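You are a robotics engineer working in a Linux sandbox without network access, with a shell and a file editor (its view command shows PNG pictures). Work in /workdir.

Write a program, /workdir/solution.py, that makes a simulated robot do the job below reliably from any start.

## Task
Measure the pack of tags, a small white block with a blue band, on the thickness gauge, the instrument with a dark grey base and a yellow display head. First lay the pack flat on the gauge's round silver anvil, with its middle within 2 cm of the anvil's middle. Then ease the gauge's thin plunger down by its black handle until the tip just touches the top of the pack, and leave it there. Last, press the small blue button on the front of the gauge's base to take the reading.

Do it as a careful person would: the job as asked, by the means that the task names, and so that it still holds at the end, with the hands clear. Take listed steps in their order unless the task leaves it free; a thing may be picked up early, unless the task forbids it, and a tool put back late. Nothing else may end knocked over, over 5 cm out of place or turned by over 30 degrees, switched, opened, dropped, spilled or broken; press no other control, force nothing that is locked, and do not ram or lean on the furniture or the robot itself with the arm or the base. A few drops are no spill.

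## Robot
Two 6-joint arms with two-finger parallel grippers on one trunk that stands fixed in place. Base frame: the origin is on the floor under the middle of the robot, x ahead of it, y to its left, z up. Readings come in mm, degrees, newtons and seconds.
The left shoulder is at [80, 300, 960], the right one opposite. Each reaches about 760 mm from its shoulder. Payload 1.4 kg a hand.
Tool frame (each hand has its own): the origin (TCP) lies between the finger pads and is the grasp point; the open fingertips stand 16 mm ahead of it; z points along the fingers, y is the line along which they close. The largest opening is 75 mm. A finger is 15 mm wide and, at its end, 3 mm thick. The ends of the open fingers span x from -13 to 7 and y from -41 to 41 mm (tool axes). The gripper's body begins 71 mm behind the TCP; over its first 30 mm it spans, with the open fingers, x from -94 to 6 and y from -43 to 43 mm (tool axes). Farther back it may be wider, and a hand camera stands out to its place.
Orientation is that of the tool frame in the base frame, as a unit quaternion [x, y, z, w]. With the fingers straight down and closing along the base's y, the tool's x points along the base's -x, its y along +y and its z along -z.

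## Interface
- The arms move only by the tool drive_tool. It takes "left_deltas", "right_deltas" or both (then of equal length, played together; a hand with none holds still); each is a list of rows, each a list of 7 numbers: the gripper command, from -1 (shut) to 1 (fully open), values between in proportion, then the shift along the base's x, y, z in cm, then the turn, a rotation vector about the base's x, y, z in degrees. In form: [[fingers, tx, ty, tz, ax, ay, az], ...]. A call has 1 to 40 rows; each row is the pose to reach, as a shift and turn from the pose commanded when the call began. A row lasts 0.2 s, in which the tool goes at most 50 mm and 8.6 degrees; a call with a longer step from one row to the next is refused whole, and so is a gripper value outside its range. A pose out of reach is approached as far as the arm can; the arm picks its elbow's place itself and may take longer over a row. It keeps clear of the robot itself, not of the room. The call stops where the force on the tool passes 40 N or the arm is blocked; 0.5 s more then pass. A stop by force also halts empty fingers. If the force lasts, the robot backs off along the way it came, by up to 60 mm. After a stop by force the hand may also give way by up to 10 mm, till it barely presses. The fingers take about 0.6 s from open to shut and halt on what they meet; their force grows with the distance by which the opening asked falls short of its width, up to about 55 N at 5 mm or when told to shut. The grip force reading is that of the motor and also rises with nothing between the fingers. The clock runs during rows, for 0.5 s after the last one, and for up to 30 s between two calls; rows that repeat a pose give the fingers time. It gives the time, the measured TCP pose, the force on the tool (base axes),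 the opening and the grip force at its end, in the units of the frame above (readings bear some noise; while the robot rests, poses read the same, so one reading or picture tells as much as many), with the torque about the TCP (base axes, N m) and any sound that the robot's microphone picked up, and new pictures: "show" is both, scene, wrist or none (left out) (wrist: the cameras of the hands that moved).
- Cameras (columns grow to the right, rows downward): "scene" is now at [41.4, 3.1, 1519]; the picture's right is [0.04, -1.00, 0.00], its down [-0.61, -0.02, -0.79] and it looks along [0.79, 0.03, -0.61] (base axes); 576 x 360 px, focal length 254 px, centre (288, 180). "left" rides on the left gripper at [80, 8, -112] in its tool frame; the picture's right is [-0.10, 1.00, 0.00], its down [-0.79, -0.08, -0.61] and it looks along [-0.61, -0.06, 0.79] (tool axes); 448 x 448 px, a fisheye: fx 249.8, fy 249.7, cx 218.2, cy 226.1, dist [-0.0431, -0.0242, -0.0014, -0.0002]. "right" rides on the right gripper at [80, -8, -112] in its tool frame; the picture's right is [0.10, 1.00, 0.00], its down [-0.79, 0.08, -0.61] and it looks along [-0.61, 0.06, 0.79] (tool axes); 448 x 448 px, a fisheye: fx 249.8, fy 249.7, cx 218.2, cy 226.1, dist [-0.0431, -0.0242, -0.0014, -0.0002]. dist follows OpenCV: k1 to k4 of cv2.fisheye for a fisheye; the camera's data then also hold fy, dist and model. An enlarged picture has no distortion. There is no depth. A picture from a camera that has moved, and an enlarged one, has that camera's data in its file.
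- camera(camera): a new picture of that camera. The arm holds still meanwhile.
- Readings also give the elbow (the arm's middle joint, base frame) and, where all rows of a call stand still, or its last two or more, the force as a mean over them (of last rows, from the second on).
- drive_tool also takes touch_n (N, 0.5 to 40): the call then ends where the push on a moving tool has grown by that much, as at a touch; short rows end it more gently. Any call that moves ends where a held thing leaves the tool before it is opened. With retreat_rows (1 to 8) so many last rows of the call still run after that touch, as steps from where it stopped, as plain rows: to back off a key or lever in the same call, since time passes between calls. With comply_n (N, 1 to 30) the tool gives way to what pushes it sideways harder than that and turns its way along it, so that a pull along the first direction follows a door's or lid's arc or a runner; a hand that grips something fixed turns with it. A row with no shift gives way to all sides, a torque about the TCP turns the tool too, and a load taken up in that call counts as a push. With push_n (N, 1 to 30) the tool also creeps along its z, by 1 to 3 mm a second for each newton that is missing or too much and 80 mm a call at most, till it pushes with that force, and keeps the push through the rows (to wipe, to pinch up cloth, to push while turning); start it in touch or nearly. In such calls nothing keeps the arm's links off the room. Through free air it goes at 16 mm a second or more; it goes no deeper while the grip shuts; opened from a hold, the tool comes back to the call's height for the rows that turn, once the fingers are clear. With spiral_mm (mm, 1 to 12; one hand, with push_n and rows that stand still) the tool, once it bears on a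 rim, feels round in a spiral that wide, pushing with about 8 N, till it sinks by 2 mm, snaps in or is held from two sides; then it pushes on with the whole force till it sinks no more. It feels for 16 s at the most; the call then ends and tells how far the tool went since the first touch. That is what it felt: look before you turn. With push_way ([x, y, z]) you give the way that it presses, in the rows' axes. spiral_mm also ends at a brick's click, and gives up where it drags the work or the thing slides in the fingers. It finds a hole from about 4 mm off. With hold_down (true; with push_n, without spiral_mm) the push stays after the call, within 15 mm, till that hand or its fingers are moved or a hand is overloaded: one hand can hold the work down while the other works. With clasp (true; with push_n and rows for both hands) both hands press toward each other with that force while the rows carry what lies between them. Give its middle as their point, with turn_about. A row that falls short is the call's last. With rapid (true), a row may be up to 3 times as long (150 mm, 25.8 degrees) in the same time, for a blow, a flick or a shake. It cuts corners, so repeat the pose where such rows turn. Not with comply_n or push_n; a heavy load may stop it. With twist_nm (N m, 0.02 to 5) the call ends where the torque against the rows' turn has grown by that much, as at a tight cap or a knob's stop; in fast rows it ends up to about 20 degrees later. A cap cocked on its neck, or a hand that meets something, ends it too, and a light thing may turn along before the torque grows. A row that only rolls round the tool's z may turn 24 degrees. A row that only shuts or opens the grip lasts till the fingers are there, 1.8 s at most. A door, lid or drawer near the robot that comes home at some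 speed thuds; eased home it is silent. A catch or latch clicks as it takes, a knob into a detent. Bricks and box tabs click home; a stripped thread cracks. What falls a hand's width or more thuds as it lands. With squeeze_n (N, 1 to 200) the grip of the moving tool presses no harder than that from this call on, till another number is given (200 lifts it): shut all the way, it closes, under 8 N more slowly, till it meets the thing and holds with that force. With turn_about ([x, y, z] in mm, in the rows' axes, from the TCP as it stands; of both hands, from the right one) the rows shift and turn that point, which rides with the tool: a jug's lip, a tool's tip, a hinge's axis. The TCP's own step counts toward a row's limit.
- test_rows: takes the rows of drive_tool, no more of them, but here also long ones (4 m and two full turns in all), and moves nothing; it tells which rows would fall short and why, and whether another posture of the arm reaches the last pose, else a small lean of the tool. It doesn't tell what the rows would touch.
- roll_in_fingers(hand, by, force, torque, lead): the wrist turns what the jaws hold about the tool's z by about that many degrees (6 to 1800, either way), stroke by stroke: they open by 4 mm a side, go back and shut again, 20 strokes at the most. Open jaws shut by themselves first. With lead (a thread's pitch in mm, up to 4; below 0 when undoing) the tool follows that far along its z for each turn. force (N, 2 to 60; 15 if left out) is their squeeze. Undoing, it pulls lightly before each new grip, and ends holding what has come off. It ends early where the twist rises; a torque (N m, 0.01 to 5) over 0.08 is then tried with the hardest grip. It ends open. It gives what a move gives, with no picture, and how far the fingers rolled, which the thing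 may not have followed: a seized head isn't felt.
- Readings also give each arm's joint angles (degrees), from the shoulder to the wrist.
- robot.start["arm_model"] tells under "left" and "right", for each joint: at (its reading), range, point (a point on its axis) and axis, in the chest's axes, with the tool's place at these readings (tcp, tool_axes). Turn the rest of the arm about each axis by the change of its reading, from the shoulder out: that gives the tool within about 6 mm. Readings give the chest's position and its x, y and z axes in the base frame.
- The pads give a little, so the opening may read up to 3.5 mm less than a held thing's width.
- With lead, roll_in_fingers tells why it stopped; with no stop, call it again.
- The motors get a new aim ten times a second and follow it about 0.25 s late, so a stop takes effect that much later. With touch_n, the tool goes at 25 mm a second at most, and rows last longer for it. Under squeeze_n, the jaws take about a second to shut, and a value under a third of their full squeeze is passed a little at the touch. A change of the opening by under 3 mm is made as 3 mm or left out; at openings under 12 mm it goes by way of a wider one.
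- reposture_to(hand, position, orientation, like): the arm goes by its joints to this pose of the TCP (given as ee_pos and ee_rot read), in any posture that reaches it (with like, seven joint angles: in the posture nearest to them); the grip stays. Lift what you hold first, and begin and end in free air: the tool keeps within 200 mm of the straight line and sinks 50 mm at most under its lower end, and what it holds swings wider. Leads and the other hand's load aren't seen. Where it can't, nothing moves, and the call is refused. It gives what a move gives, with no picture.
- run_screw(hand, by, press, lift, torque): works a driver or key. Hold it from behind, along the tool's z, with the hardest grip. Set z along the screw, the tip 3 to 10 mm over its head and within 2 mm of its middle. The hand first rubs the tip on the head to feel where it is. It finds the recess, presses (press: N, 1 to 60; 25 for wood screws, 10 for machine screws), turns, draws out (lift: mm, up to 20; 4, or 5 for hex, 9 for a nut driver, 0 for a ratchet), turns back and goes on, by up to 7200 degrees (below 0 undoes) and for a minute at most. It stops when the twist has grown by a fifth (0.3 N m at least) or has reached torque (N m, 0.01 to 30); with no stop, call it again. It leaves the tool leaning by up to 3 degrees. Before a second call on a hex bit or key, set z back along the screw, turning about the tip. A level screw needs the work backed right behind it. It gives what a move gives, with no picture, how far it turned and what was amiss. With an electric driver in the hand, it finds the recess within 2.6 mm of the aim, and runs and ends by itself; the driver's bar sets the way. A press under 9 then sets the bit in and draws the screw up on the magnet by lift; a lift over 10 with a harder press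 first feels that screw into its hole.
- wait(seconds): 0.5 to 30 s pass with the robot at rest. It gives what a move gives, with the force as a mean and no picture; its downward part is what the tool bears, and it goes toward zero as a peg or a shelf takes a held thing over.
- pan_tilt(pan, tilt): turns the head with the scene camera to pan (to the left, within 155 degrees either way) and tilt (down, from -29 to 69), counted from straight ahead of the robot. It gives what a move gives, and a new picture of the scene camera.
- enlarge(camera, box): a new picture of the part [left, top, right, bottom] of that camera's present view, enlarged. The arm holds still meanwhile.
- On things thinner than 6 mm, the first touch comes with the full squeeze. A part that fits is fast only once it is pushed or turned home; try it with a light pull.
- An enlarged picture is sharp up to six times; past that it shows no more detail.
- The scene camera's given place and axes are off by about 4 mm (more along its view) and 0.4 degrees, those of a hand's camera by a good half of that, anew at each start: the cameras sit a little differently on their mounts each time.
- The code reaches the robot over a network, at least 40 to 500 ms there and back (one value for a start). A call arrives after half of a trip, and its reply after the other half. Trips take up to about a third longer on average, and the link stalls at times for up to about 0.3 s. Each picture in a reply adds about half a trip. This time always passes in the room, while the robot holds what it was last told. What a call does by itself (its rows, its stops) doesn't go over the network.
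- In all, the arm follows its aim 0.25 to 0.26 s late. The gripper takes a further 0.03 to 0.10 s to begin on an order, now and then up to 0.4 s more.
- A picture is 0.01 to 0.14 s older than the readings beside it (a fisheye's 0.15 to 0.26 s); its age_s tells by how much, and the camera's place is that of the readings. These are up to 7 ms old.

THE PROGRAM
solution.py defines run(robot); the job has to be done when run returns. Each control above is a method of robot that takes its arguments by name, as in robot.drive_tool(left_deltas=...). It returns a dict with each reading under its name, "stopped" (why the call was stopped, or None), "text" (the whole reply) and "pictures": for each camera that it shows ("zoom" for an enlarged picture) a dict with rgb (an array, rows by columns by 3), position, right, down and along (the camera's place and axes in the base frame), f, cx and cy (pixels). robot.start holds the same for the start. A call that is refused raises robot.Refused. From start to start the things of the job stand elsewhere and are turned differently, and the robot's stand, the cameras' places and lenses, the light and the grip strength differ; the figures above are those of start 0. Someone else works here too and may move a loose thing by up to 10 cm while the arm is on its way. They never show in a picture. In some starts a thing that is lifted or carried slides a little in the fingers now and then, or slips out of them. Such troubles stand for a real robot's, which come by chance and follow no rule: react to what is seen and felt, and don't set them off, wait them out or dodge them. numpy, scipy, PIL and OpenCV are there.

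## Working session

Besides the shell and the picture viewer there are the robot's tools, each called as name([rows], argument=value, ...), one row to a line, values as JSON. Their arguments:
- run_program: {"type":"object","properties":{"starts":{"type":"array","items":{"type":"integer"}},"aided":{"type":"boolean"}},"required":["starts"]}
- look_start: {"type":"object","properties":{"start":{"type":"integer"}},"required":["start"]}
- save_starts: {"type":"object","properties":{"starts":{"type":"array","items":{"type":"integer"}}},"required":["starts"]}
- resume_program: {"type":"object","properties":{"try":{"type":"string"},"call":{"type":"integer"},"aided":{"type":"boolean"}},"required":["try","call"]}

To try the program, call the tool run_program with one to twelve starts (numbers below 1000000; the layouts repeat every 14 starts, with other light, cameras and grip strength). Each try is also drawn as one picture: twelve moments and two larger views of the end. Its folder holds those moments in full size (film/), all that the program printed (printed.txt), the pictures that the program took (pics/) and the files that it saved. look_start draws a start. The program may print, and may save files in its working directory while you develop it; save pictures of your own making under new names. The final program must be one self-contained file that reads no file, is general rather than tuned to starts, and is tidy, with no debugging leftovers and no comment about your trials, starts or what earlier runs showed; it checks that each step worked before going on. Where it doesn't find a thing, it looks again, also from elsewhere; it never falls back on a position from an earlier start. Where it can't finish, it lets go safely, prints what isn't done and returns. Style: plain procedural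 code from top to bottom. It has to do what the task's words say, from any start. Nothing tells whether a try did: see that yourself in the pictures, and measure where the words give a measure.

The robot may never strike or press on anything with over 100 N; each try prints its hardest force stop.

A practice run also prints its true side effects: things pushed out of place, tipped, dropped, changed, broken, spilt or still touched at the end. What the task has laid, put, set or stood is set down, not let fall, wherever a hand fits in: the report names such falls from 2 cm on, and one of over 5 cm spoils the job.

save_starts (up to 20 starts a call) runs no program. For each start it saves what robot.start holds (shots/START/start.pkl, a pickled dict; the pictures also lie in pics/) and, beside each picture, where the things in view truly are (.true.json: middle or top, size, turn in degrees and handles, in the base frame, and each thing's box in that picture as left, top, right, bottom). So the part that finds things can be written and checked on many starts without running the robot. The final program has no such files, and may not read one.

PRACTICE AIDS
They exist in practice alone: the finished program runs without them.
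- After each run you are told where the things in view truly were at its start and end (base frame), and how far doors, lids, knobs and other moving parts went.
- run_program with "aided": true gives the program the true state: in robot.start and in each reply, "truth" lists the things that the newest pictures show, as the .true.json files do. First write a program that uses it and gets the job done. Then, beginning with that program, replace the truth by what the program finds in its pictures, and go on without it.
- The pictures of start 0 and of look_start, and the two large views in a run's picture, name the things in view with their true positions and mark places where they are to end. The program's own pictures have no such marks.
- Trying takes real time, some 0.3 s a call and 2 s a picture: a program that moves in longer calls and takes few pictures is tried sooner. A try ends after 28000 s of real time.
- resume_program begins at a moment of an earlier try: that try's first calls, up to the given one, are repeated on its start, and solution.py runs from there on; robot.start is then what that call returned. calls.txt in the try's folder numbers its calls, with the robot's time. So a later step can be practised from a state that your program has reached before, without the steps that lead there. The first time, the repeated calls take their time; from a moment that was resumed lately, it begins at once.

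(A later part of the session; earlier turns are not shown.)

```bash
cd /workdir; ls; cat mk.sh; cat job.py
```

```text
a.png
all.png
arm.py
b.png
ba.py
dat.py
exp1.py
exp2.py
fba.py
find.py
hack.py
job.py
kin.py
lib0.py
m.png
m1.py
mk.sh
model0.py
mont.py
p.pkl
p2.pkl
pics
replay.py
runs
rv.py
shapes.py
shots
sol_bak.py
solution.py
spy.py
start0
t1.py
t2.py
t3.py
t4.py
vdbg.py
vis.py
vis_ba.py
viz.py
cat vis.py shapes.py arm.py find.py job.py spy.py > solution.py


# ---------------------------------------------------------------- the pack

def levelled(pack):
    """The pose of a pack that lies flat, with z up and x pointing away from the robot."""
    return pose(pack[:3, 3], (0, 0, (heading_of(pack[:, 0]) + 70) % 180 - 70))


def holding_pack(rig):
    return abs(rig['now']['right_grip_width'] - 2 * PACK_HALF[1]) < 5


def room_to_grasp(pack):
    """The least room (mm) that the open hand has on its way to the near end of a pack that lies flat."""
    hands = [moved(hand_shape(75), levelled(pack) @ pose(off) @ GRASP) for off in STAND_OFFS + [(0, 0, 0)]]
    return min(clearance(hand, GAUGE + PLUNGER) for hand in hands)


def can_grasp(pack):
    return abs(pack[2, 2]) > 0.95 and -35 < heading_of(levelled(pack)[:, 0]) < 65 and room_to_grasp(pack) > 2.5


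def look_from_near(rig, pack):
    """The pack as the right hand's camera sees it now, even if it has been moved."""
    view = hand_view(rig)
    spotted = spot_pack(view, [FLAT])
    guess = pack if spotted is None else spotted
    pack = measure_pack([close_up(rig, view, guess[:3, 3], 75)], guess, [6, 4, 2, 0.7, 0.7, 5])
    if pack is None:
        raise Setback('the pack is not where it was seen')
    return pack


def approach_pack(rig, pack):
    """Bring the open hand over the pack's near end, looking again on the way.
    Returns the pack's pose, and stops short where there is no room to grasp it."""
    rig['grip']['right'] = OPEN
    stage = 0
    for _ in range(8):
        if stage == len(STAND_OFFS) or not can_grasp(pack):
            return pack
        goal = levelled(pack) @ pose(STAND_OFFS[stage]) @ GRASP
        if stage == 0:
            travel(rig, goal)
        else:
            settle(rig, goal, within=4, tries=3, pace=15)
        before, pack = pack, look_from_near(rig, pack)
        stage = stage + 1 if norm(pack[:3, 3] - before[:3, 3]) < 20 else 0
    raise Setback('the pack does not stay in one place')


def pushes(pack):
    """Pushes at the pack's upright faces: the spot, the direction, the length and where the pack should end.
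    A pack that lies flat slides and turns; one that stands on an edge tips over."""
    upright = np.argmax(abs(pack[2, :3]))
    for face, beside in itertools.permutations([axis for axis in range(3) if axis != upright]):
        for sign, share, length in grid((-1, 1), np.linspace(-0.8, 0.8, 9), (25, 45)):
            way, lever = sign * pack[:3, face], share * PACK_HALF[beside] * pack[:3, beside]
            spot = pack[:3, 3] + lever - way * PACK_HALF[face] + [0, 0, PACK_HALF[upright] - 11]
            if upright == 2:
                spread = 40 ** 2 + lever @ lever
                turn = np.degrees(length * np.cross(lever, way) / spread)
                yield spot, way, length, nudged(pack, pose(pack[:3, 3]), np.r_[way * length * 40 ** 2 / spread, turn])
            elif face == 2 and abs(share) < 0.3 and length > 30:
                edge = pack[:3, 3] + way * PACK_HALF[face] - [0, 0, PACK_HALF[upright]]
                yield spot, way, length, nudged(pack, pose(edge), np.r_[0, 0, 0, 90 * np.cross([0, 0, 1], way)])


def plan_push(pack):
    """The push that best brings the pack to where it can be grasped: the hand's first pose and its shift."""
    plans = []
    for spot, way, length, after in pushes(pack):
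        supported = all(support_under(after[:3, 3] + step) == support_under(pack[:3, 3])
                        for step in grid((-8, 8), (-8, 8), 0))
        if way[0] < -0.6 or not supported or clearance(moved(PACK[1:], pose((0, 0, 4)) @ after), GAUGE) < 0:
            continue
        flaw = max(0, 12 - room_to_grasp(after)) + 0.25 * abs(heading_of(levelled(after)[:, 0])) + 0.1 * length * abs(way[0])
        for heading, gap in grid((-25, 0, 20), (5, 7, 10, 15)):
            start = aimed(spot - gap * way, heading, 48, FINGERTIP)
            shift = (gap + length) * way
            room = min(clearance(moved(hand_shape(0), pose(step) @ start), GAUGE + PLUNGER)
                       for step in ((0, 0, 0), (0, 0, 40), shift))
            room = min(room, 4 + clearance(moved(hand_shape(0), start), moved(PACK[1:], pack)))
            if room > 0:
                plans.append((flaw + 2 * max(0, 7 - room), start, shift, room, after))
    if not plans:
        raise Setback('the pack lies where the hand cannot get at it')
    best = min(plans, key=lambda plan: plan[0])  # DEV
    dev0('push', np.round(pack[:3, 3]), round(heading_of(levelled(pack)[:, 0])), 'cost', round(best[0], 1), 'tip', np.round(carry(best[1], FINGERTIP)), round(heading_of(best[1][:, 2])), np.round(best[2]), 'room', round(best[3], 1), 'after', np.round(best[4][:3, 3]), round(heading_of(levelled(best[4])[:, 0])))  # DEV
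    return min(plans, key=lambda plan: plan[0])[1:3]


def push_pack(rig, pack):
    """Push the pack into the open, or straight, or flat, with the shut fingertips."""
    rig['grip']['right'] = SHUT
    for rise in (60, 28):
        above = pose((0, 0, rise)) @ plan_push(pack)[0]
        if rise == 60:
            travel(rig, above)
        settle(rig, above, within=3, tries=4)
        seen = measure_pack([hand_view(rig), front_view(rig, pack[:3, 3])], pack, [2, 2, 2, 2, 2, 2])
        pack = pack if seen is None else pose(seen[:3, 3] - pack[:3, 3]) @ pack
    start, shift = plan_push(pack)
    settle(rig, pose((0, 0, 22)) @ start, within=1.5)
    dev(rig, 'over', miss(rig, start))  # DEV
    settle(rig, start, within=3, tries=3, pace=4)
    dev(rig, 'in', miss(rig, start))  # DEV
    for share in (0.25, 0.5, 0.75, 1):
        drive(rig, pose(share * shift) @ start, pace=4, show='wrist')
        dev(rig, 'push', miss(rig, pose(share * shift) @ start))  # DEV
    drive(rig, pose((0, 0, 70)) @ tool_pose(rig), pace=12)


def pick_pack(rig, pack):
    """Take the pack by its near end; rig['held'] is then its pose in the tool's frame."""
    pack = levelled(pack)
    settle(rig, pack @ pose((-4, 0, 16)) @ GRASP, within=3, tries=3)
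    settle(rig, pack @ GRASP, within=2, pace=6)
    set_grip(rig, SHUT, squeeze_n=PACK_SQUEEZE)
    dev(rig, 'shut', miss(rig, pack @ GRASP))  # DEV
    if not holding_pack(rig):
        raise Setback('the fingers did not close on the pack')
    beside = inv(pack) @ tool_pose(rig)
    rig['held'] = inv(aimed(beside[:3, 3] * [1, 0, 1], 0, np.degrees(np.arctan2(beside[0, 2], -beside[2, 2]))))
    rig['taken from'] = pack


def check_held(rig):
    """See how the pack sits in the fingers now."""
    if not holding_pack(rig):
        raise Setback('the pack has left the fingers')
    hand_view(rig, tool_pose(rig) @ rig['held'])
    expected = tool_pose(rig) @ rig['held']
    pack = measure_pack([front_view(rig, expected[:3, 3])], expected, [10, 0.5, 10, 0.5, 12, 0.5])
    dev(rig, 'held')  # DEV
    if pack is None:
        raise Setback('the pack is not seen in the fingers')
    rig['held'] = inv(tool_pose(rig)) @ pack


def release_pack(rig):
    open_gently(rig, OPEN)
    rig['held'] = None
    dev(rig, 'opened')  # DEV
    back_away(rig)


def carry_way(pack):
    """Poses that lead a pack from where it lies to the front of the anvil, low over what is under it."""
    if pack[1, 3] > 120:
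        return [pose((0, 0, -8 - pack[2, 3])) @ pack, pose((-25, 100, 5)), pose((-25, 72, 22))]
    return [pose((0, 0, 25 - pack[2, 3])) @ pack, pose((-25, 72, 25))]


def put_on_anvil(rig):
    """Carry the pack in from the gauge's front, between anvil and plunger, and set it down."""
    drive(rig, *[pack @ inv(rig['held']) for pack in carry_way(rig['taken from'])], pace=15)
    for place, within in (((-15, 68, 25), 4), ((REST_X, 32, 24), 4), ((REST_X, 0, 22), 3), ((REST_X, 0, 15.5), 1.5)):
        check_held(rig)
        goal = pose(place) @ inv(rig['held'])
        room = clearance(moved(hand_shape(54), goal), GAUGE + PLUNGER)
        if room < 2:
            raise Setback('the pack has slid too far in the fingers')
        settle(rig, goal, within, pace=6)
        dev(rig, 'settled', miss(rig, goal), room)  # DEV
    check_held(rig)
    pack = tool_pose(rig) @ rig['held']
    if norm(pack[:2, 3]) > 15 or pack[2, 3] > PACK_HALF[2] + 8:
        raise Setback('the pack did not get onto the anvil')
    release_pack(rig)


def lay_pack(rig):
    pack = approach_pack(rig, find_pack(rig))
    if can_grasp(pack):
        pick_pack(rig, pack)
        put_on_anvil(rig)
    else:
        push_pack(rig, pack)


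# ---------------------------------------------------------------- the plunger and the button

def handle_pose(drop, back=0.0):
    """The right hand on its side, one finger over and one under the plunger's handle."""
    return aimed((-4, 22, HANDLE_Z - drop), -20, 90, (0, 0, back)) @ pose(turn=(0, 0, 90))


def move_plunger(rig, drop, goal, pack=None):
    """Take the plunger by its handle from drop to where it stops, near goal. It falls when it is
    left alone on the way, so it is held all along."""
    rig['grip']['right'] = HANDLE_GRIP
    travel(rig, handle_pose(drop, 110))
    hand_view(rig, pack, doubt=5)
    for back in (50, 20, 0):
        drive(rig, handle_pose(drop - 1, back), pace=10)
        hand_view(rig, pack)
        settle(rig, handle_pose(drop - 1, back), within=4 if back else 2)
        dev(rig, 'handle', miss(rig, handle_pose(drop - 1, back)))  # DEV
    if not 8 < set_grip(rig, SHUT, squeeze_n=HANDLE_SQUEEZE) < 16:
        raise Setback("the fingers did not close on the plunger's handle")
    way, start = np.sign(drop - goal), tool_pose(rig)
    for _ in range(12 + int(abs(goal - drop) / 2)):
        before = tool_pose(rig)
        drive(rig, pose((0, 0, 3 * way)) @ before, pace=1)
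        step, gone = [way * (tool_pose(rig) - earlier)[2, 3] for earlier in (before, start)]
        dev(rig, 'down', gone)  # DEV
        if gone > abs(goal - drop) - 3 and step < 0.7:
            break
    open_gently(rig, HANDLE_GRIP)
    drive(rig, tool_pose(rig) @ pose((0, 0, -110)), pace=12)


def button_pose(off):
    """The flank of the shut fingers, off mm in front of the button."""
    return aimed(BUTTON + [0, off, 0], -22, 50, (-3, -4.5, 5))


def press_button(rig, pack):
    rig['grip']['right'] = SHUT
    clear_of_button = pose((-35, 0, 35)) @ button_pose(35)
    travel(rig, clear_of_button)
    hand_view(rig, pack, doubt=5)
    for off in (22, 9):
        drive(rig, button_pose(off), pace=10)
        hand_view(rig, pack)
        settle(rig, button_pose(off), within=2.5)
        dev(rig, 'button', miss(rig, button_pose(off)))  # DEV
    for presses in range(1, 13):
        drive(rig, button_pose(-min(3 + presses, 9)), pace=4)
        dev(rig, 'press', miss(rig, button_pose(0)))  # DEV
        rig['read'] = 'click' in str(rig['now'].get('heard'))
        if rig['read']:
            break
    drive(rig, pose((-6, 20, 6)) @ tool_pose(rig), clear_of_button, pace=10)
    dev(rig, 'off', miss(rig, clear_of_button))  # DEV


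# ---------------------------------------------------------------- the job

def get_ready(rig):
    """Find the gauge, post the left hand's camera in front of it and tie both hands' cameras to it."""
    calibrate_mount(rig)
    drive(rig, aimed(tool_pose(rig)[:3, 3] + [-30, -40, 70], 0, 35))
    find_gauge(rig)
    drive(rig, aimed(tool_pose(rig, 'left')[:3, 3] + [0, 0, 130], -20, 35), LEFT_POST, hand='left')
    rig['front'] = snapshot(rig, 'left')
    if not register(rig, rig['front'], 9):
        raise Setback('the left camera does not see the gauge')
    register(rig, front_view(rig, (-15, 0, 70), 175))
    rig['front'] = snapshot(rig, 'left')
    for lookout in LOOKOUTS:
        travel(rig, lookout)
        if register(rig, snapshot(rig, 'right'), 9):
            return
    raise Setback('the right camera does not see the gauge')


def next_step(rig):
    """Look at how things stand, and do the first step that is not done yet."""
    side = hand_view(rig)
    pack = pack_on_anvil([side, front_view(rig, (0, 0, 15))])
    drop = plunger_drop([side, front_view(rig, (0, 10, 100))])
    dev(rig, 'state', pack is not None, drop)  # DEV
    if drop is None:
        raise Setback('the plunger is not seen')
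    if pack is None and drop > 4:
        move_plunger(rig, drop, 0)
    elif pack is None:
        lay_pack(rig)
    elif drop < TOUCH_DROP - 2:
        move_plunger(rig, drop, TOUCH_DROP, pack)
    else:
        press_button(rig, pack)


def let_go(rig):
    """Set down what the right hand holds, and take that hand away."""
    if rig['held'] is not None and holding_pack(rig):
        home = rig['taken from']
        drive(rig, *[pack @ inv(rig['held']) for pack in carry_way(home)[::-1]], pace=12)
        hand_view(rig)
        settle(rig, pose((0, 0, 1)) @ home @ inv(rig['held']), within=3, pace=6)
    release_pack(rig)
    travel(rig, LOOKOUTS[0])


def run(robot):
    rig = dict(robot=robot, now=robot.start, grip=dict(left=OPEN, right=OPEN), held=None, read=False,
               frame={camera: np.eye(4) for camera in CAMERAS}, mount={camera: np.eye(4) for camera in CAMERAS})
    try:
        get_ready(rig)
        for _ in range(8):
            try:
                next_step(rig)
            except Setback as trouble:
                print('Trying again:', trouble)
                let_go(rig)
            if rig['read']:
                break
        travel(rig, LOOKOUTS[0])
        close_up(rig, rig['front'], HEAD, 60)  # DEV
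    except (Setback, robot.Refused) as trouble:
        print('Stopped:', trouble)
    print('The reading is taken.' if rig['read'] else 'Not done: the reading is not taken.')
```

```bash
cd /workdir; cat vis.py shapes.py
```

```text
import itertools

import cv2
import numpy as np
from numpy.linalg import inv, norm
from scipy.ndimage import map_coordinates
from scipy.spatial import ConvexHull
from scipy.spatial.transform import Rotation


# ---------------------------------------------------------------- poses (4 x 4, mm and degrees)

def pose(place=(0, 0, 0), turn=(0, 0, 0)):
    """Pose from a place and a rotation vector; both may be stacks."""
    place, turn = np.broadcast_arrays(np.asarray(place, float), np.asarray(turn, float))
    out = np.zeros(place.shape[:-1] + (4, 4))
    out[..., :3, :3] = Rotation.from_rotvec(turn.copy(), degrees=True).as_matrix()
    out[..., :3, 3] = place
    out[..., 3, 3] = 1
    return out


def turn_of(frame):
    return Rotation.from_matrix(frame[:3, :3]).as_rotvec(degrees=True)


def heading_of(direction):
    return np.degrees(np.arctan2(direction[1], direction[0]))


def carry(frame, points):
    """Points moved by a pose, or by each of a stack of poses."""
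    moved = np.asarray(points, float) @ np.swapaxes(frame[..., :3, :3], -1, -2)
    return moved + (frame[:, None, :3, 3] if frame.ndim == 3 else frame[:3, 3])


def nudged(frame, axes, step):
    """A pose shifted by step[:3] and turned by step[3:], both in the given axes."""
    step = np.asarray(step, float)
    return axes @ pose(step[..., :3], step[..., 3:]) @ inv(axes) @ frame


def grid(*ranges):
    return np.array(list(itertools.product(*[np.atleast_1d(r) for r in ranges])), float)


# ---------------------------------------------------------------- shapes

def block(x, y, z, bevel=0.0):
    """Corners of a box with bevelled edges."""
    low, high = np.array([x, y, z], float).T
    signs = grid(*[(-1, 1)] * 3)
    half = (high - low) / 2
    return np.vstack([(low + high) / 2 + signs * (half - bevel + bevel * e) for e in np.eye(3)])


def drum(x, y, z, radius, bevel=0.0):
    """Corners of a cylinder with bevelled rims; its axis is the one given as a range."""
    axis = [np.size(v) for v in (x, y, z)].index(2)
    start, end = (x, y, z)[axis]
    middle = np.array([np.mean(v) for v in (x, y, z)], float)
    angles = np.linspace(0, 2 * np.pi, 24, endpoint=False)
    ring = np.insert(np.c_[np.cos(angles), np.sin(angles)], axis, 0, axis=1)
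    rings = []
    for level, inset in ((start, bevel), (start + bevel, 0), (end - bevel, 0), (end, bevel)):
        middle[axis] = level
        rings.append(middle + ring * (radius - inset))
    return np.vstack(rings)


def solid(corners, tone=None, bare_axis=None):
    """A convex part. tone tells how it stands out (None: it only hides other things);
    faces square to bare_axis do not show that tone."""
    hull = ConvexHull(corners)
    planes = hull.equations
    edges = [(*np.delete(hull.simplices[i], k), i, j)
             for i, others in enumerate(hull.neighbors) for k, j in enumerate(others)
             if j > i and planes[i, :3] @ planes[j, :3] < 0.99999]
    painted = np.ones(len(planes), bool) if bare_axis is None else abs(planes[:, bare_axis]) < 0.9
    return dict(corners=np.asarray(corners, float), planes=planes, edges=np.array(edges), painted=painted,
                bounds=np.unique(planes.round(5), axis=0), tone=tone)


def moved(parts, frame):
    """The same parts at another pose."""
    return [dict(part, corners=carry(frame, part['corners']), planes=part['planes'] @ inv(frame),
                 bounds=part['bounds'] @ inv(frame)) for part in parts]


def clearance(parts, others):
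    """The widest gap that a face leaves between the two nearest parts; below 0 where they overlap."""
    def gap(a, b):
        return (b['corners'] @ a['bounds'][:, :3].T + a['bounds'][:, 3]).min(axis=0).max()
    return min(max(gap(a, b), gap(b, a)) for a in parts for b in others)


# ---------------------------------------------------------------- fitting shapes to pictures

DARK, BLUE, YELLOW, PLAIN = range(4)


def make_view(picture):
    """A picture with its camera's pose and one white-balanced map for each tone."""
    rgb = picture['rgb'].astype(np.float32)
    light = rgb.min(axis=2)
    rgb /= np.median(rgb[light >= np.percentile(light, 70)], axis=0) + 1
    red, green, blue = np.moveaxis(cv2.GaussianBlur(rgb, (0, 0), 0.7), 2, 0)
    grey = (red + green + blue) / 3
    camera = pose(picture['position'])
    axes = np.column_stack([picture['right'], picture['down'], picture['along']])
    camera[:3, :3] = Rotation.from_matrix(axes).as_matrix()
    return dict(picture, camera=camera, hiders=[],
                maps=np.stack([-grey, blue - red, (red + green) / 2 - blue, 2.5 * grey]))


def project(view, points):
    """Pixel coordinates (column, row) of points."""
    x, y, z = np.moveaxis(carry(inv(view['camera']), points), -1, 0)
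    if 'dist' in view:
        radius = np.hypot(x, y) + 1e-9
        angle = np.minimum(np.arctan2(radius, z), 1.3)
        scale = angle * np.polyval(np.r_[view['dist'][::-1], 1], angle ** 2) / radius
    else:
        scale = 1 / np.maximum(z, 1)
    return np.stack([view['cx'] - 0.5 + view['f'] * scale * x, view['cy'] - 0.5 + view['f'] * scale * y], axis=-1)


def ray(view, pixel):
    """The direction in which a pixel looks."""
    flat = (pixel + 0.5 - [view['cx'], view['cy']]) / view['f']
    radius = norm(flat) + 1e-9
    angle = np.arctan(radius)
    if 'dist' in view:
        angles = np.linspace(0, 1.3, 60)
        angle = np.interp(radius, angles * np.polyval(np.r_[view['dist'][::-1], 1], angles ** 2), angles)
    return view['camera'][:3, :3] @ np.r_[flat / radius * np.sin(angle), np.cos(angle)]


def patches(view, tone):
    """Direction and apparent size (radians) of the largest patches of a colour, strong or pale."""
    out = []
    for level in (0.22, 0.1):
        mask = cv2.morphologyEx((view['maps'][tone] > level).astype(np.uint8), cv2.MORPH_OPEN, np.ones((2, 2), np.uint8))
        _, _, stats, middles = cv2.connectedComponentsWithStats(mask)
        for i in 1 + np.argsort(-stats[1:, cv2.CC_STAT_AREA])[:15]:
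            direction, size = ray(view, middles[i]), np.sqrt(stats[i, cv2.CC_STAT_AREA]) / view['f']
            if all(norm(direction - other) > 0.15 * size or size > 1.5 * known for other, known in out):
                out.append((direction, size))
    return out


def in_picture(view, pixels, margin=4):
    height, width = view['maps'].shape[1:]
    inside = ((pixels >= margin) & (pixels < np.array([width, height]) - 1 - margin)).all(axis=-1)
    if 'dist' in view:
        inside &= norm(pixels - [view['cx'], view['cy']], axis=-1) < 0.9 * view['f']
    return inside


def hidden(eye, points, parts):
    """Which points lie behind one of the parts."""
    rays = points - eye
    last = 1 - 1.5 / norm(rays, axis=1)
    behind = np.zeros(len(points), bool)
    for part in parts:
        slope = rays @ part['bounds'][:, :3].T + 1e-12
        crossing = -(part['bounds'] @ np.r_[eye, 1]) / slope
        enter = np.where(slope < 0, crossing, 0).max(axis=1)
        leave = np.where(slope > 0, crossing, np.inf).min(axis=1)
        behind |= np.maximum(enter, 0) < np.minimum(leave, last)
    return behind


def outline(view, parts, frame, spacing=5.0):
    """Visible points on the parts' outlines: place in the parts' frame, inward direction
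    in the picture, tone and the part's number."""
    eye = carry(inv(frame), view['camera'][:3, 3])
    hiders = moved(view['hiders'], inv(frame))
    rows = [np.zeros((0, 11))]
    for number, part in enumerate(parts):
        if part['tone'] is None:
            continue
        shown = (part['planes'] @ np.r_[eye, 1] > 0) & part['painted']
        a, b, i, j = part['edges'][shown[part['edges'][:, 2]] != shown[part['edges'][:, 3]]].T
        if not len(a):
            continue
        start, along = part['corners'][a], part['corners'][b] - part['corners'][a]
        face, other = part['planes'][np.where(shown[i], i, j), :3], part['planes'][np.where(shown[i], j, i), :3]
        inward = face * np.sum(face * other, axis=1, keepdims=True) - other
        ends = [project(view, carry(frame, p)) for p in (start, start + along)]
        total = np.r_[0, np.cumsum(np.minimum(norm(ends[1] - ends[0], axis=1), 600) + 1e-6)]
        stations = np.arange(spacing / 2, total[-1], spacing)
        k = np.searchsorted(total, stations) - 1
        frac = ((stations - total[k]) / np.diff(total)[k])
        points = start[k] + along[k] * frac[:, None]
        free = ~hidden(eye, points, [p for p in parts if p is not part] + hiders)
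        rows.append(np.c_[points, along[k], inward[k], np.tile([part['tone'], number], (len(k), 1))][free])
    rows = np.vstack(rows)
    points = rows[:, :3]
    pixels, ahead, inside = [project(view, carry(frame, points + 1e-3 * d)) for d in (0, rows[:, 3:6], rows[:, 6:9])]
    normals = (ahead - pixels) @ [[0, 1], [-1, 0]]
    normals *= np.sign(np.sum(normals * (inside - pixels), axis=1, keepdims=True)) / (norm(normals, axis=1, keepdims=True) + 1e-12)
    keep = in_picture(view, pixels)
    return points[keep], normals[keep], rows[keep, 9].astype(int), rows[keep, 10].astype(int)


def coarse_scores(view, parts, frame, candidates, blur):
    """How well the outline, as it looks at frame, follows the picture's edges at each candidate pose."""
    if blur not in view.setdefault('slopes', {}):
        soft = [cv2.GaussianBlur(m, (0, 0), blur) for m in view['maps']]
        slopes = np.stack([np.stack(np.gradient(m)[::-1], axis=-1) for m in soft]) * blur
        view['slopes'][blur] = slopes / np.sqrt(np.sum(slopes ** 2, axis=-1, keepdims=True) + 0.03 ** 2)
    points, normals, tones, _ = outline(view, parts, frame, spacing=2.5 * blur)
    pixels = project(view, carry(candidates, points))
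    inside = in_picture(view, pixels)
    column, row = np.moveaxis(np.rint(pixels * inside[..., None]).astype(int), -1, 0)
    match = np.sum(view['slopes'][blur][tones, row, column] * normals, axis=-1)
    match = np.where(tones == PLAIN, 0.5 * match ** 4, np.maximum(match, 0) ** 4)
    return np.sum(match * inside, axis=1) / max(len(points), 10)


def find_edges(view, pixels, normals, tones, reach):
    """Offset along each normal to the likeliest edge nearby, and that edge's strength (0 to 1)."""
    offsets = np.arange(-int(2 * reach) - 2, int(2 * reach) + 3)
    sideways = normals @ [[0, 1], [-1, 0]]
    spots = (pixels[:, None, None] + normals[:, None, None] * offsets[None, :, None, None]
             + sideways[:, None, None] * np.array([-1.5, 0, 1.5])[None, None, :, None])
    layer = np.broadcast_to(tones[:, None, None], spots.shape[:-1])
    profile = map_coordinates(view['maps'], [layer, spots[..., 1], spots[..., 0]], order=1, mode='nearest').mean(axis=2)
    slope = np.gradient(profile, axis=1)
    slope = np.where(tones[:, None] == PLAIN, abs(slope), np.maximum(slope, 0))
    before, here, after = slope[:, :-2], slope[:, 1:-1], slope[:, 2:]
    place = offsets[1:-1] + np.clip((after - before) / np.maximum(4 * here - 2 * before - 2 * after, 1e-6), -0.5, 0.5)
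    strength = here ** 2 / (here ** 2 + 0.035 ** 2) * ((here >= before) & (here > after))
    best = np.argmax(strength * np.sqrt(here) * np.exp(-0.5 * (place / reach) ** 2), axis=1)
    index = np.arange(len(pixels))
    return place[index, best], strength[index, best]


def refine(views, parts, frame, prior, axes, slack, reaches=(6, 4, 3, 2, 1.5, 1.5)):
    """Pull a pose onto the edges in the views. It may leave prior by about slack (mm and degrees
    in the given axes). Returns the pose and, for each part, the outline's points found and expected."""
    weight = 1 / np.asarray(slack, float) ** 2
    for reach in reaches:
        normal, gradient = np.diag(weight), np.zeros(6)
        found, expected = np.zeros(len(parts)), np.zeros(len(parts))
        away = inv(axes) @ frame @ inv(prior) @ axes
        gradient -= weight * np.r_[away[:3, 3], turn_of(away)]
        for view in views:
            points, normals, tones, numbers = outline(view, parts, frame)
            pixels = project(view, carry(frame, points))
            offset, strength = find_edges(view, pixels, normals, tones, reach)
            shifted = project(view, carry(nudged(frame, axes, 0.01 * np.eye(6)), points))
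            jacobian = np.sum((shifted - pixels) * normals, axis=-1).T / 0.01
            trust = strength * np.where(tones == PLAIN, 0.4, 1) / (1 + (offset / (0.6 * reach)) ** 2) / reach
            normal = normal + jacobian.T @ (jacobian * trust[:, None])
            gradient += jacobian.T @ (trust * offset)
            found += np.bincount(numbers, np.minimum(2 * strength, 1) * (abs(offset) < 1.2), len(parts))
            expected += np.bincount(numbers, minlength=len(parts))
        frame = nudged(frame, axes, np.linalg.solve(normal, gradient))
    return frame, found, expected


# ---------------------------------------------------------------- the things

# The gauge's frame has its origin on the anvil's top, y toward the gauge's front and z up.
BENCH_Z, BASE_Z, TIP_Z, HANDLE_Z = -90.0, -40.0, 50.0, 116.0
BUTTON = np.array([-40.0, 96.0, -59.0])
HEAD = np.array([0.0, -27.0, 205.0])
GAUGE = [solid(block((-80, 80), (-154.5, 84.7), (BENCH_Z - 1, BASE_Z), 3.5), DARK),
         solid(block((-41.7, 41.7), (-40, -14.5), (176, 235), 7), YELLOW),
         solid(block((-18, 18), (-115.5, -19.3), (140, 170), 2.5), DARK),
         solid(block((-40, 40), (-16, -13), (193, 227)), DARK),
         solid(drum(BUTTON[0], (90, BUTTON[1]), BUTTON[2], 7.5, 0.5), BLUE),
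         solid(drum(0, 0, (BASE_Z, -2), 26), PLAIN, bare_axis=2),
         solid(drum(0, -105.3, (BASE_Z - 2, 210), 13, 1.5), PLAIN),
         solid(block((-83, -79), (36, 64), (BENCH_Z, -56)), PLAIN),
         solid(block((-83, -79), (-135, -107), (BENCH_Z, -56)), PLAIN)]
PLUNGER = [solid(block((-12, 12), (-10, 34.4), (HANDLE_Z - 5.8, HANDLE_Z + 5.8), 3), DARK),
           solid(drum(0, -5.3, (TIP_Z, 179), 2.8), PLAIN)]

# The pack's frame has its origin in the pack's middle and x along its length.
PACK_HALF = np.array([43.0, 27.0, 15.0])
PACK = [solid(block((-11.8, 11.8), (-27.2, 27.2), (-15.2, 15.2)), BLUE, bare_axis=0),
        solid(block(*np.c_[-PACK_HALF, PACK_HALF], 2.2), PLAIN)]
FLAT, ON_SIDE, ON_END = (0, 0, 0), (90, 0, 0), (0, 90, 0)

# The ends of the open fingers, in the tool's frame.
FINGER_ENDS = [solid([(x, side * (37.5 + y), z) for x, y, z in
                      [(7, -0.3, 14), (-4, -0.3, 14), (7, 1.9, 14), (-4, 1.9, 14),
                       (-19, 0, -2), (-31, 0, -22), (7, 0, -22), (7, 9.6, -22)]], DARK) for side in (-1, 1)]


def hand_shape(opening):
    """A gripper, a little oversize, as it hides other things."""
    finger = [(x, y, z) for x, z, thick in [(8, 16, 4), (-6, 16, 4), (8, -64, 29), (-96, -64, 29), (-96, -45, 15)]
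              for y in (-1, thick)]
    return ([solid([(x, side * (opening / 2 + y), z) for x, y, z in finger]) for side in (-1, 1)]
            + [solid(block((-96, 8), (-46, 46), (-100, -64))), solid(drum(-44, 0, (-220, -90), 34))])


def aimed(point, heading, tilt, touch=(0, 0, 0)):
    """Tool pose with the tool's point touch at point, the fingers leaning by tilt from straight down toward heading."""
    return pose(point, (0, 0, heading)) @ pose(turn=(0, 180 - tilt, 0)) @ pose(-np.asarray(touch, float))


# The hand's camera hangs under the leaning hand and the fingers' backs rise above it. Only a grip near
# the pack's end, at this lean, clears both the bench and the plunger's handle.
GRASP = aimed((-36, 0, 5), 0, 53)
STAND_OFFS = [(-55, 0, 75), (-15, 0, 42)]
REST_X = -6.0
TOUCH_DROP = TIP_Z - 2 * PACK_HALF[2]
FINGERTIP = (2, 0, 14)
CORNER = aimed((-140, 130, 50), -10, 52)
LEFT_POST = aimed((-160, 520, 70), -68, 58, (80, 8, -112))
LOOKOUTS = [aimed((-220, -20, 70), 0, 50), aimed((-200, 170, 70), -15, 45)]
```

```bash
cd /workdir; cat arm.py find.py
```

```text
# ---------------------------------------------------------------- the robot
#
# rig holds the robot, its latest readings and what is known of the scene. Each camera (and with it,
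# its hand) is a little off in its own way, so rig['frame'] has a transform for each of them, from
# the base frame as it reads to the gauge's frame. All planning is done in the gauge's frame.

CAMERAS = ('scene', 'left', 'right')
OPEN, HANDLE_GRIP, SHUT = 1.0, 0.3, -1.0
PACK_SQUEEZE, HANDLE_SQUEEZE = 18, 10


class Setback(Exception):
    """A step did not work."""


def note(rig, reply):
    rig['now'] = reply
    return reply


def tool_as_read(rig, hand):
    return pose(rig['now'][hand + '_ee_pos'], Rotation.from_quat(rig['now'][hand + '_ee_rot']).as_rotvec(degrees=True))


def tool_pose(rig, hand='right'):
    return rig['frame'][hand] @ tool_as_read(rig, hand)


def tool_force(rig):
    return rig['frame']['right'][:3, :3] @ rig['now']['right_wrist_force']


def rows_through(rig, hand, goals, pace):
    """Rows that lead from the present pose through the goals, by at most pace mm a row."""
    start = previous = tool_as_read(rig, hand)
    rows = []
    for goal in goals:
        goal = inv(rig['frame'][hand]) @ goal
        shift, turn = goal[:3, 3] - previous[:3, 3], turn_of(goal @ inv(previous))
        count = int(np.ceil(max(norm(shift) / pace, norm(turn) / 6, 1)))
        for share in np.arange(1, count + 1) / count:
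            facing = pose(turn=share * turn) @ previous @ inv(start)
            rows.append([rig['grip'][hand], *(previous[:3, 3] + share * shift - start[:3, 3]) / 10, *turn_of(facing)])
        previous = goal
    return [[float(v) for v in row] for row in rows]


def drive(rig, *goals, hand='right', pace=25.0, **options):
    """Move a hand through the goals."""
    rows = rows_through(rig, hand, goals, pace)
    while len(rows) > 39:
        pace *= 1.2
        rows = rows_through(rig, hand, goals, pace)
    reply = note(rig, rig['robot'].drive_tool(**{hand + '_deltas': rows + rows[-1:]}, **options))
    if reply['stopped']:
        raise Setback(f"the {hand} hand was stopped: {reply['stopped']}")


def set_grip(rig, grip, **options):
    rig['grip']['right'] = grip
    note(rig, rig['robot'].drive_tool(right_deltas=[[grip, 0, 0, 0, 0, 0, 0]] * 5, **options))
    return rig['now']['right_grip_width']


def open_gently(rig, grip):
    """Open the right hand slowly at first, so that what it held is not let fall."""
    steps = np.linspace(rig['now']['right_grip_width'] / 37.5 - 1, grip, 9)[1:]
    rig['grip']['right'] = grip
    note(rig, rig['robot'].drive_tool(right_deltas=[[float(step), 0, 0, 0, 0, 0, 0] for step in [*steps, grip]]))


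def miss(rig, goal):
    """How far the right hand is from a pose: the shift (mm) and the angle (degrees) that are left."""
    here = tool_pose(rig)
    return goal[:3, 3] - here[:3, 3], norm(turn_of(goal @ inv(here)))


def settle(rig, goal, within=1.5, tries=6, pace=10.0):
    """Creep up on a pose, against the joints' friction."""
    for _ in range(tries):
        shift, angle = miss(rig, goal)
        if norm(shift) < within and angle < within:
            break
        drive(rig, goal, pace=pace)


def travel(rig, goal):
    """Take the right hand to a pose: above the gauge's base, and round the gauge's near front corner."""
    here = tool_pose(rig)
    start, end = [pose((0, 0, max(0, 10 - p[2, 3]))) @ p for p in (here, goal)]
    corner = [CORNER] if (here[1, 3] > 100) != (goal[1, 3] > 100) else []
    drive(rig, start, *corner, end, goal)


def back_away(rig):
    """Draw the right hand back, level at first and then upward."""
    here = tool_pose(rig)
    back = -np.r_[here[:2, 2], 0] / norm(here[:2, 2])
    drive(rig, pose(40 * back + [0, 0, 5]) @ here, pose(90 * back + [0, 0, 30]) @ here, pace=12)


def view_of(rig, camera, picture):
    """A view whose camera is placed in the gauge's frame, with both hands in the way."""
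    view = make_view(picture)
    view['camera'] = rig['frame'][camera] @ view['camera'] @ rig['mount'][camera]
    view['source'] = camera
    for hand in ('left', 'right'):
        view['hiders'] += moved(hand_shape(rig['now'][hand + '_grip_width']), tool_pose(rig, hand))
    return view


def snapshot(rig, camera):
    return view_of(rig, camera, rig['robot'].camera(camera=camera)['pictures'][camera])


def close_up(rig, view, point, radius):
    """An enlarged view round a point; view is one that the same camera took from where it is now."""
    height, width = view['maps'].shape[1:]
    half = max(view['f'] * radius / norm(point - view['camera'][:3, 3]), height / 12)
    middle = np.clip(project(view, point), half, np.array([width, height]) - half)
    box = np.clip(np.r_[middle - half, middle + half], 0, [width, height] * 2)
    reply = rig['robot'].enlarge(camera=view['source'], box=[int(v) for v in box])
    return view_of(rig, view['source'], reply['pictures']['zoom'])


def best_fit(view, parts, candidates, scores, apart, prior, axes, slack, tries=3):
    """Refine the best few candidates and keep the one whose outline is found most fully."""
    fits = []
    for _ in range(tries):
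        start = candidates[np.argmax(scores)]
        scores = np.where(norm(candidates[:, :3, 3] - start[:3, 3], axis=1) < apart, -1, scores)
        fits.append(refine([view], parts, start, start if prior is None else prior, start if axes is None else axes,
                           slack, reaches=(6, 6, 4, 4, 3, 2, 1.5, 1.5)))
    return max(fits, key=lambda fit: fit[1].sum() / (fit[2].sum() + 10))


def calibrate_mount(rig):
    """Find where the right hand's camera really sits from how it sees the open fingers."""
    view = snapshot(rig, 'right')
    view['hiders'] = []
    tool, camera = tool_pose(rig), view['camera']
    fingers, found, expected = refine([view], FINGER_ENDS, tool, tool, camera, [2, 2, 3, 0.2, 0.2, 0.2],
                                      reaches=(8, 6, 6, 4, 3, 2, 1.5, 1.5))
    if (found < 0.45 * expected).any():
        return False
    rig['mount']['right'] = rig['mount']['right'] @ inv(camera) @ tool @ inv(fingers) @ camera
    return True


def sight_axes(view, point):
    """Axes at the camera with z toward a point."""
    axes = view['camera'].copy()
    swing = Rotation.align_vectors([point - axes[:3, 3]], [axes[:3, 2]])[0]
    axes[:3, :3] = swing.as_matrix() @ axes[:3, :3]
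    return axes


def register(rig, view, doubt=3.0, pack=None):
    """Correct a camera's frame, and the view, by where the view shows the gauge. doubt: by how
    many degrees the camera may be off. Returns whether the gauge was seen well enough."""
    axes = sight_axes(view, np.zeros(3))
    blur = max(3, round(view['f'] / 110))
    step = np.degrees(1.5 * blur / view['f'])
    swings = step * np.arange(-np.ceil(doubt / step), np.ceil(doubt / step) + 1)
    candidates = nudged(np.eye(4), axes, grid(0, 0, 0, swings, swings, np.linspace(-0.5, 0.5, 5) * doubt))
    hands = view['hiders']
    view['hiders'] = hands + ([] if pack is None else moved(PACK[1:], pack))
    scores = coarse_scores(view, GAUGE, np.eye(4), candidates, blur)
    apart = 2.1 * np.radians(step) * norm(axes[:3, 3])
    gauge, found, expected = best_fit(view, GAUGE, candidates, scores, apart, np.eye(4), axes,
                                      np.array([2, 2, 2, 0.5, 0.5, 0.5]) * doubt)
    view['hiders'] = hands
    print('  reg', view['source'], round(found.sum()), round(expected.sum()), np.round(carry(inv(gauge), tool_pose(rig)[:3, 3]) - tool_pose(rig)[:3, 3], 1), np.round(turn_of(gauge), 1))  # DEV
    if found.sum() < max(40, 0.45 * expected.sum()):
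        return False
    rig['frame'][view['source']] = inv(gauge) @ rig['frame'][view['source']]
    view['camera'] = inv(gauge) @ view['camera']
    view['hiders'] = moved(hands, inv(gauge))
    return True


# ---------------------------------------------------------------- finding the things

def guess_gauge(view):
    """Likely poses of the gauge, best first, from the yellow patches that could be its head."""
    eye = view['camera'][:3, 3]
    guesses = []
    for direction, size in patches(view, YELLOW):
        best = (0, None)
        for distance, yaw in grid(np.arange(520, 960, 30), np.arange(-45, 46, 15)):
            head = eye + distance * direction
            if not (15 < size * distance < 90 and 1000 < head[2] < 1300):
                continue
            frame = pose(head, (0, 0, yaw)) @ pose(-HEAD)
            steps = np.arange(-24, 25, 8)
            candidates = nudged(frame, sight_axes(view, head), grid(steps, steps, 0, 0, 0, 0))
            scores = coarse_scores(view, GAUGE, frame, candidates, 2)
            best = max(best, (scores.max(), candidates[np.argmax(scores)]), key=lambda guess: guess[0])
        guesses.append(best)
    return [frame for score, frame in sorted(guesses, key=lambda guess: -guess[0]) if score > 0.12]


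def support_under(place):
    """Height of what a thing rests on at this place."""
    if np.hypot(place[0], place[1]) < 26:
        return 0.0
    return BASE_Z if abs(place[0]) < 80 and -155 < place[1] < 85 else BENCH_Z


def pack_score(found, expected):
    """How fully the pack's outline was found; the band counts most."""
    return (found / (expected + 2)) @ [0.65, 0.35]


def spot_pack(view, rests):
    """The pack's pose as it rests somewhere round the gauge, or None. rests: the turns that it may lie in."""
    eye = view['camera'][:3, 3]
    guesses = []
    for (direction, size), level, rest in itertools.product(patches(view, BLUE), (BENCH_Z, BASE_Z, 0.0), rests):
        half_height = abs(pose(turn=rest)[2, :3]) @ PACK_HALF
        distance = (level + half_height + 8 - eye[2]) / (direction[2] - 1e-9)
        place = eye + distance * direction
        if not (10 < size * distance < 60 and norm(place[:2] - [0, 100]) < 380):
            continue
        axes = pose([*place[:2], level + half_height], (0, 0, heading_of(direction)))
        places = carry(axes, grid(np.arange(-48, 49, 4), np.arange(-12, 13, 3), 0))
        places = places[[support_under(p) == level for p in places]]
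        for yaw in range(0, 180, 15) if len(places) else ():
            turn = pose(turn=(0, 0, yaw)) @ pose(turn=rest)
            candidates = pose(places) @ turn
            scores = coarse_scores(view, PACK, pose(axes[:3, 3]) @ turn, candidates, max(2, round(2.5 * view['f'] / distance)))
            guesses.append((scores.max(), candidates[np.argmax(scores)]))
    fits = [refine([view], PACK, frame, frame, pose(frame[:3, 3]), [12, 12, 2, 0.7, 0.7, 12], (6, 6, 4, 4, 3, 2, 1.5, 1.5))
            for _, frame in sorted(guesses, key=lambda guess: -guess[0])[:5]]
    frame, found, expected = max(fits, key=lambda fit: pack_score(*fit[1:]), default=(None, np.zeros(2), np.zeros(2)))
    print('  pack', view['source'], np.round(found), expected, round(pack_score(found, expected), 2), None if frame is None else (np.round(frame[:3, 3], 1), np.round(turn_of(frame), 1)))  # DEV
    return frame if pack_score(found, expected) > 0.55 else None


def find_gauge(rig):
    """Look round with the head until the gauge is found, and take its frame for all planning."""
    slack = [30, 30, 30, 0.4, 0.4, 8]
    for pan in (-12, 20, -45, 55):
        reply = note(rig, rig['robot'].pan_tilt(pan=pan, tilt=45))
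        view = view_of(rig, 'scene', reply['pictures']['scene'])
        for guess in guess_gauge(view)[:3]:
            guess = refine([view], GAUGE, guess, guess, guess, slack, (4, 4, 3, 3, 2, 1.5))[0]
            zoom = close_up(rig, view, carry(guess, (0, -30, 60)), 230)
            gauge, found, expected = refine([zoom], GAUGE, guess, guess, guess, slack, (8, 8, 6, 6, 4, 3, 2, 1.5, 1.5))
            print('  gauge', round(found.sum()), expected.sum(), np.round(gauge[:3, 3], 1), np.round(turn_of(gauge), 1))  # DEV
            if found.sum() > max(60, 0.45 * expected.sum()):
                rig['frame'] = {camera: inv(gauge) for camera in CAMERAS}
                return
    raise Setback('the gauge was not found')


def front_view(rig, point, radius=95):
    """A close view from the gauge's front, by the left hand's camera."""
    return close_up(rig, rig['front'], np.asarray(point, float), radius)


def hand_view(rig, pack=None, doubt=3.0):
    """What the right hand's camera sees; this also corrects where that hand is taken to be."""
    view = snapshot(rig, 'right')
    register(rig, view, doubt, pack)
    return view


def search_views(rig):
    """Views of the bench round the gauge, one after another and from different places."""
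    scene = snapshot(rig, 'scene')
    yield close_up(rig, scene, np.array([-30.0, 130, -70]), 190)
    yield hand_view(rig)
    yield snapshot(rig, 'left')
    for place in ((-30, 320, -70), (130, 130, -70), (-30, -90, -70)):
        yield close_up(rig, scene, np.array(place, float), 190)


def find_pack(rig):
    for lookout in LOOKOUTS:
        travel(rig, lookout)
        for view in search_views(rig):
            for rests in ([FLAT], [ON_SIDE, ON_END]):
                pack = spot_pack(view, rests)
                if pack is not None:
                    return pack
    raise Setback('the pack was not found')


def measure_pack(views, expected, slack):
    """The pack's pose near where it is expected, or None. It may have shifted along and turned
    about its own axes by about slack."""
    x, y, z, _, pitches, yaws = [np.arange(-2 * s, 2 * s + 1, 2 if k < 3 else 4) if s > 2 else 0 for k, s in enumerate(slack)]
    guesses = []
    for turn in grid(0, pitches, yaws):
        frame = expected @ pose(turn=turn)
        candidates = frame @ pose(grid(x, y, z))
        scores = sum(coarse_scores(view, PACK, frame, candidates, 3) for view in views)
        guesses.append((scores.max(), candidates[np.argmax(scores)]))
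    fits = [refine(views, PACK, frame, expected, expected, slack)
            for _, frame in sorted(guesses, key=lambda guess: -guess[0])[:4]]
    frame, found, count = max(fits, key=lambda fit: pack_score(*fit[1:]))
    print('  meas', np.round(found), count, round(pack_score(found, count), 2), np.round(frame[:3, 3], 1), np.round(turn_of(frame), 1), 'diff', np.round((inv(expected) @ frame)[:3, 3], 1), np.round(turn_of(inv(expected) @ frame), 1))  # DEV
    return frame if pack_score(found, count) > 0.45 else None


def pack_on_anvil(views):
    """The pack's pose if it lies flat on the anvil and near its middle, else None."""
    pack = measure_pack(views, pose((0, 0, PACK_HALF[2])), [9, 9, 2, 2, 2, 6])
    if pack is None or norm(pack[:2, 3]) > 17 or abs(pack[2, 3] - PACK_HALF[2]) > 4 or pack[2, 2] < 0.995:
        return None
    return pack


def plunger_drop(views):
    """How far down the plunger stands, or None."""
    candidates = pose(grid(0, 0, -np.arange(0, TIP_Z + 1, 1.5)))
    scores = sum(coarse_scores(view, PLUNGER, candidates[len(candidates) // 3], candidates, 2) for view in views)
    start = candidates[np.argmax(scores)]
    frame, found, expected = refine(views, PLUNGER, start, start, start, [1, 1, 4, 0.1, 0.1, 0.1], (3, 2, 1.5, 1.5))
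    print('  plunger', np.round(found), expected, np.round(frame[:3, 3], 1))  # DEV
    return -frame[2, 3] if found[0] > max(5, 0.45 * expected[0]) else None
```

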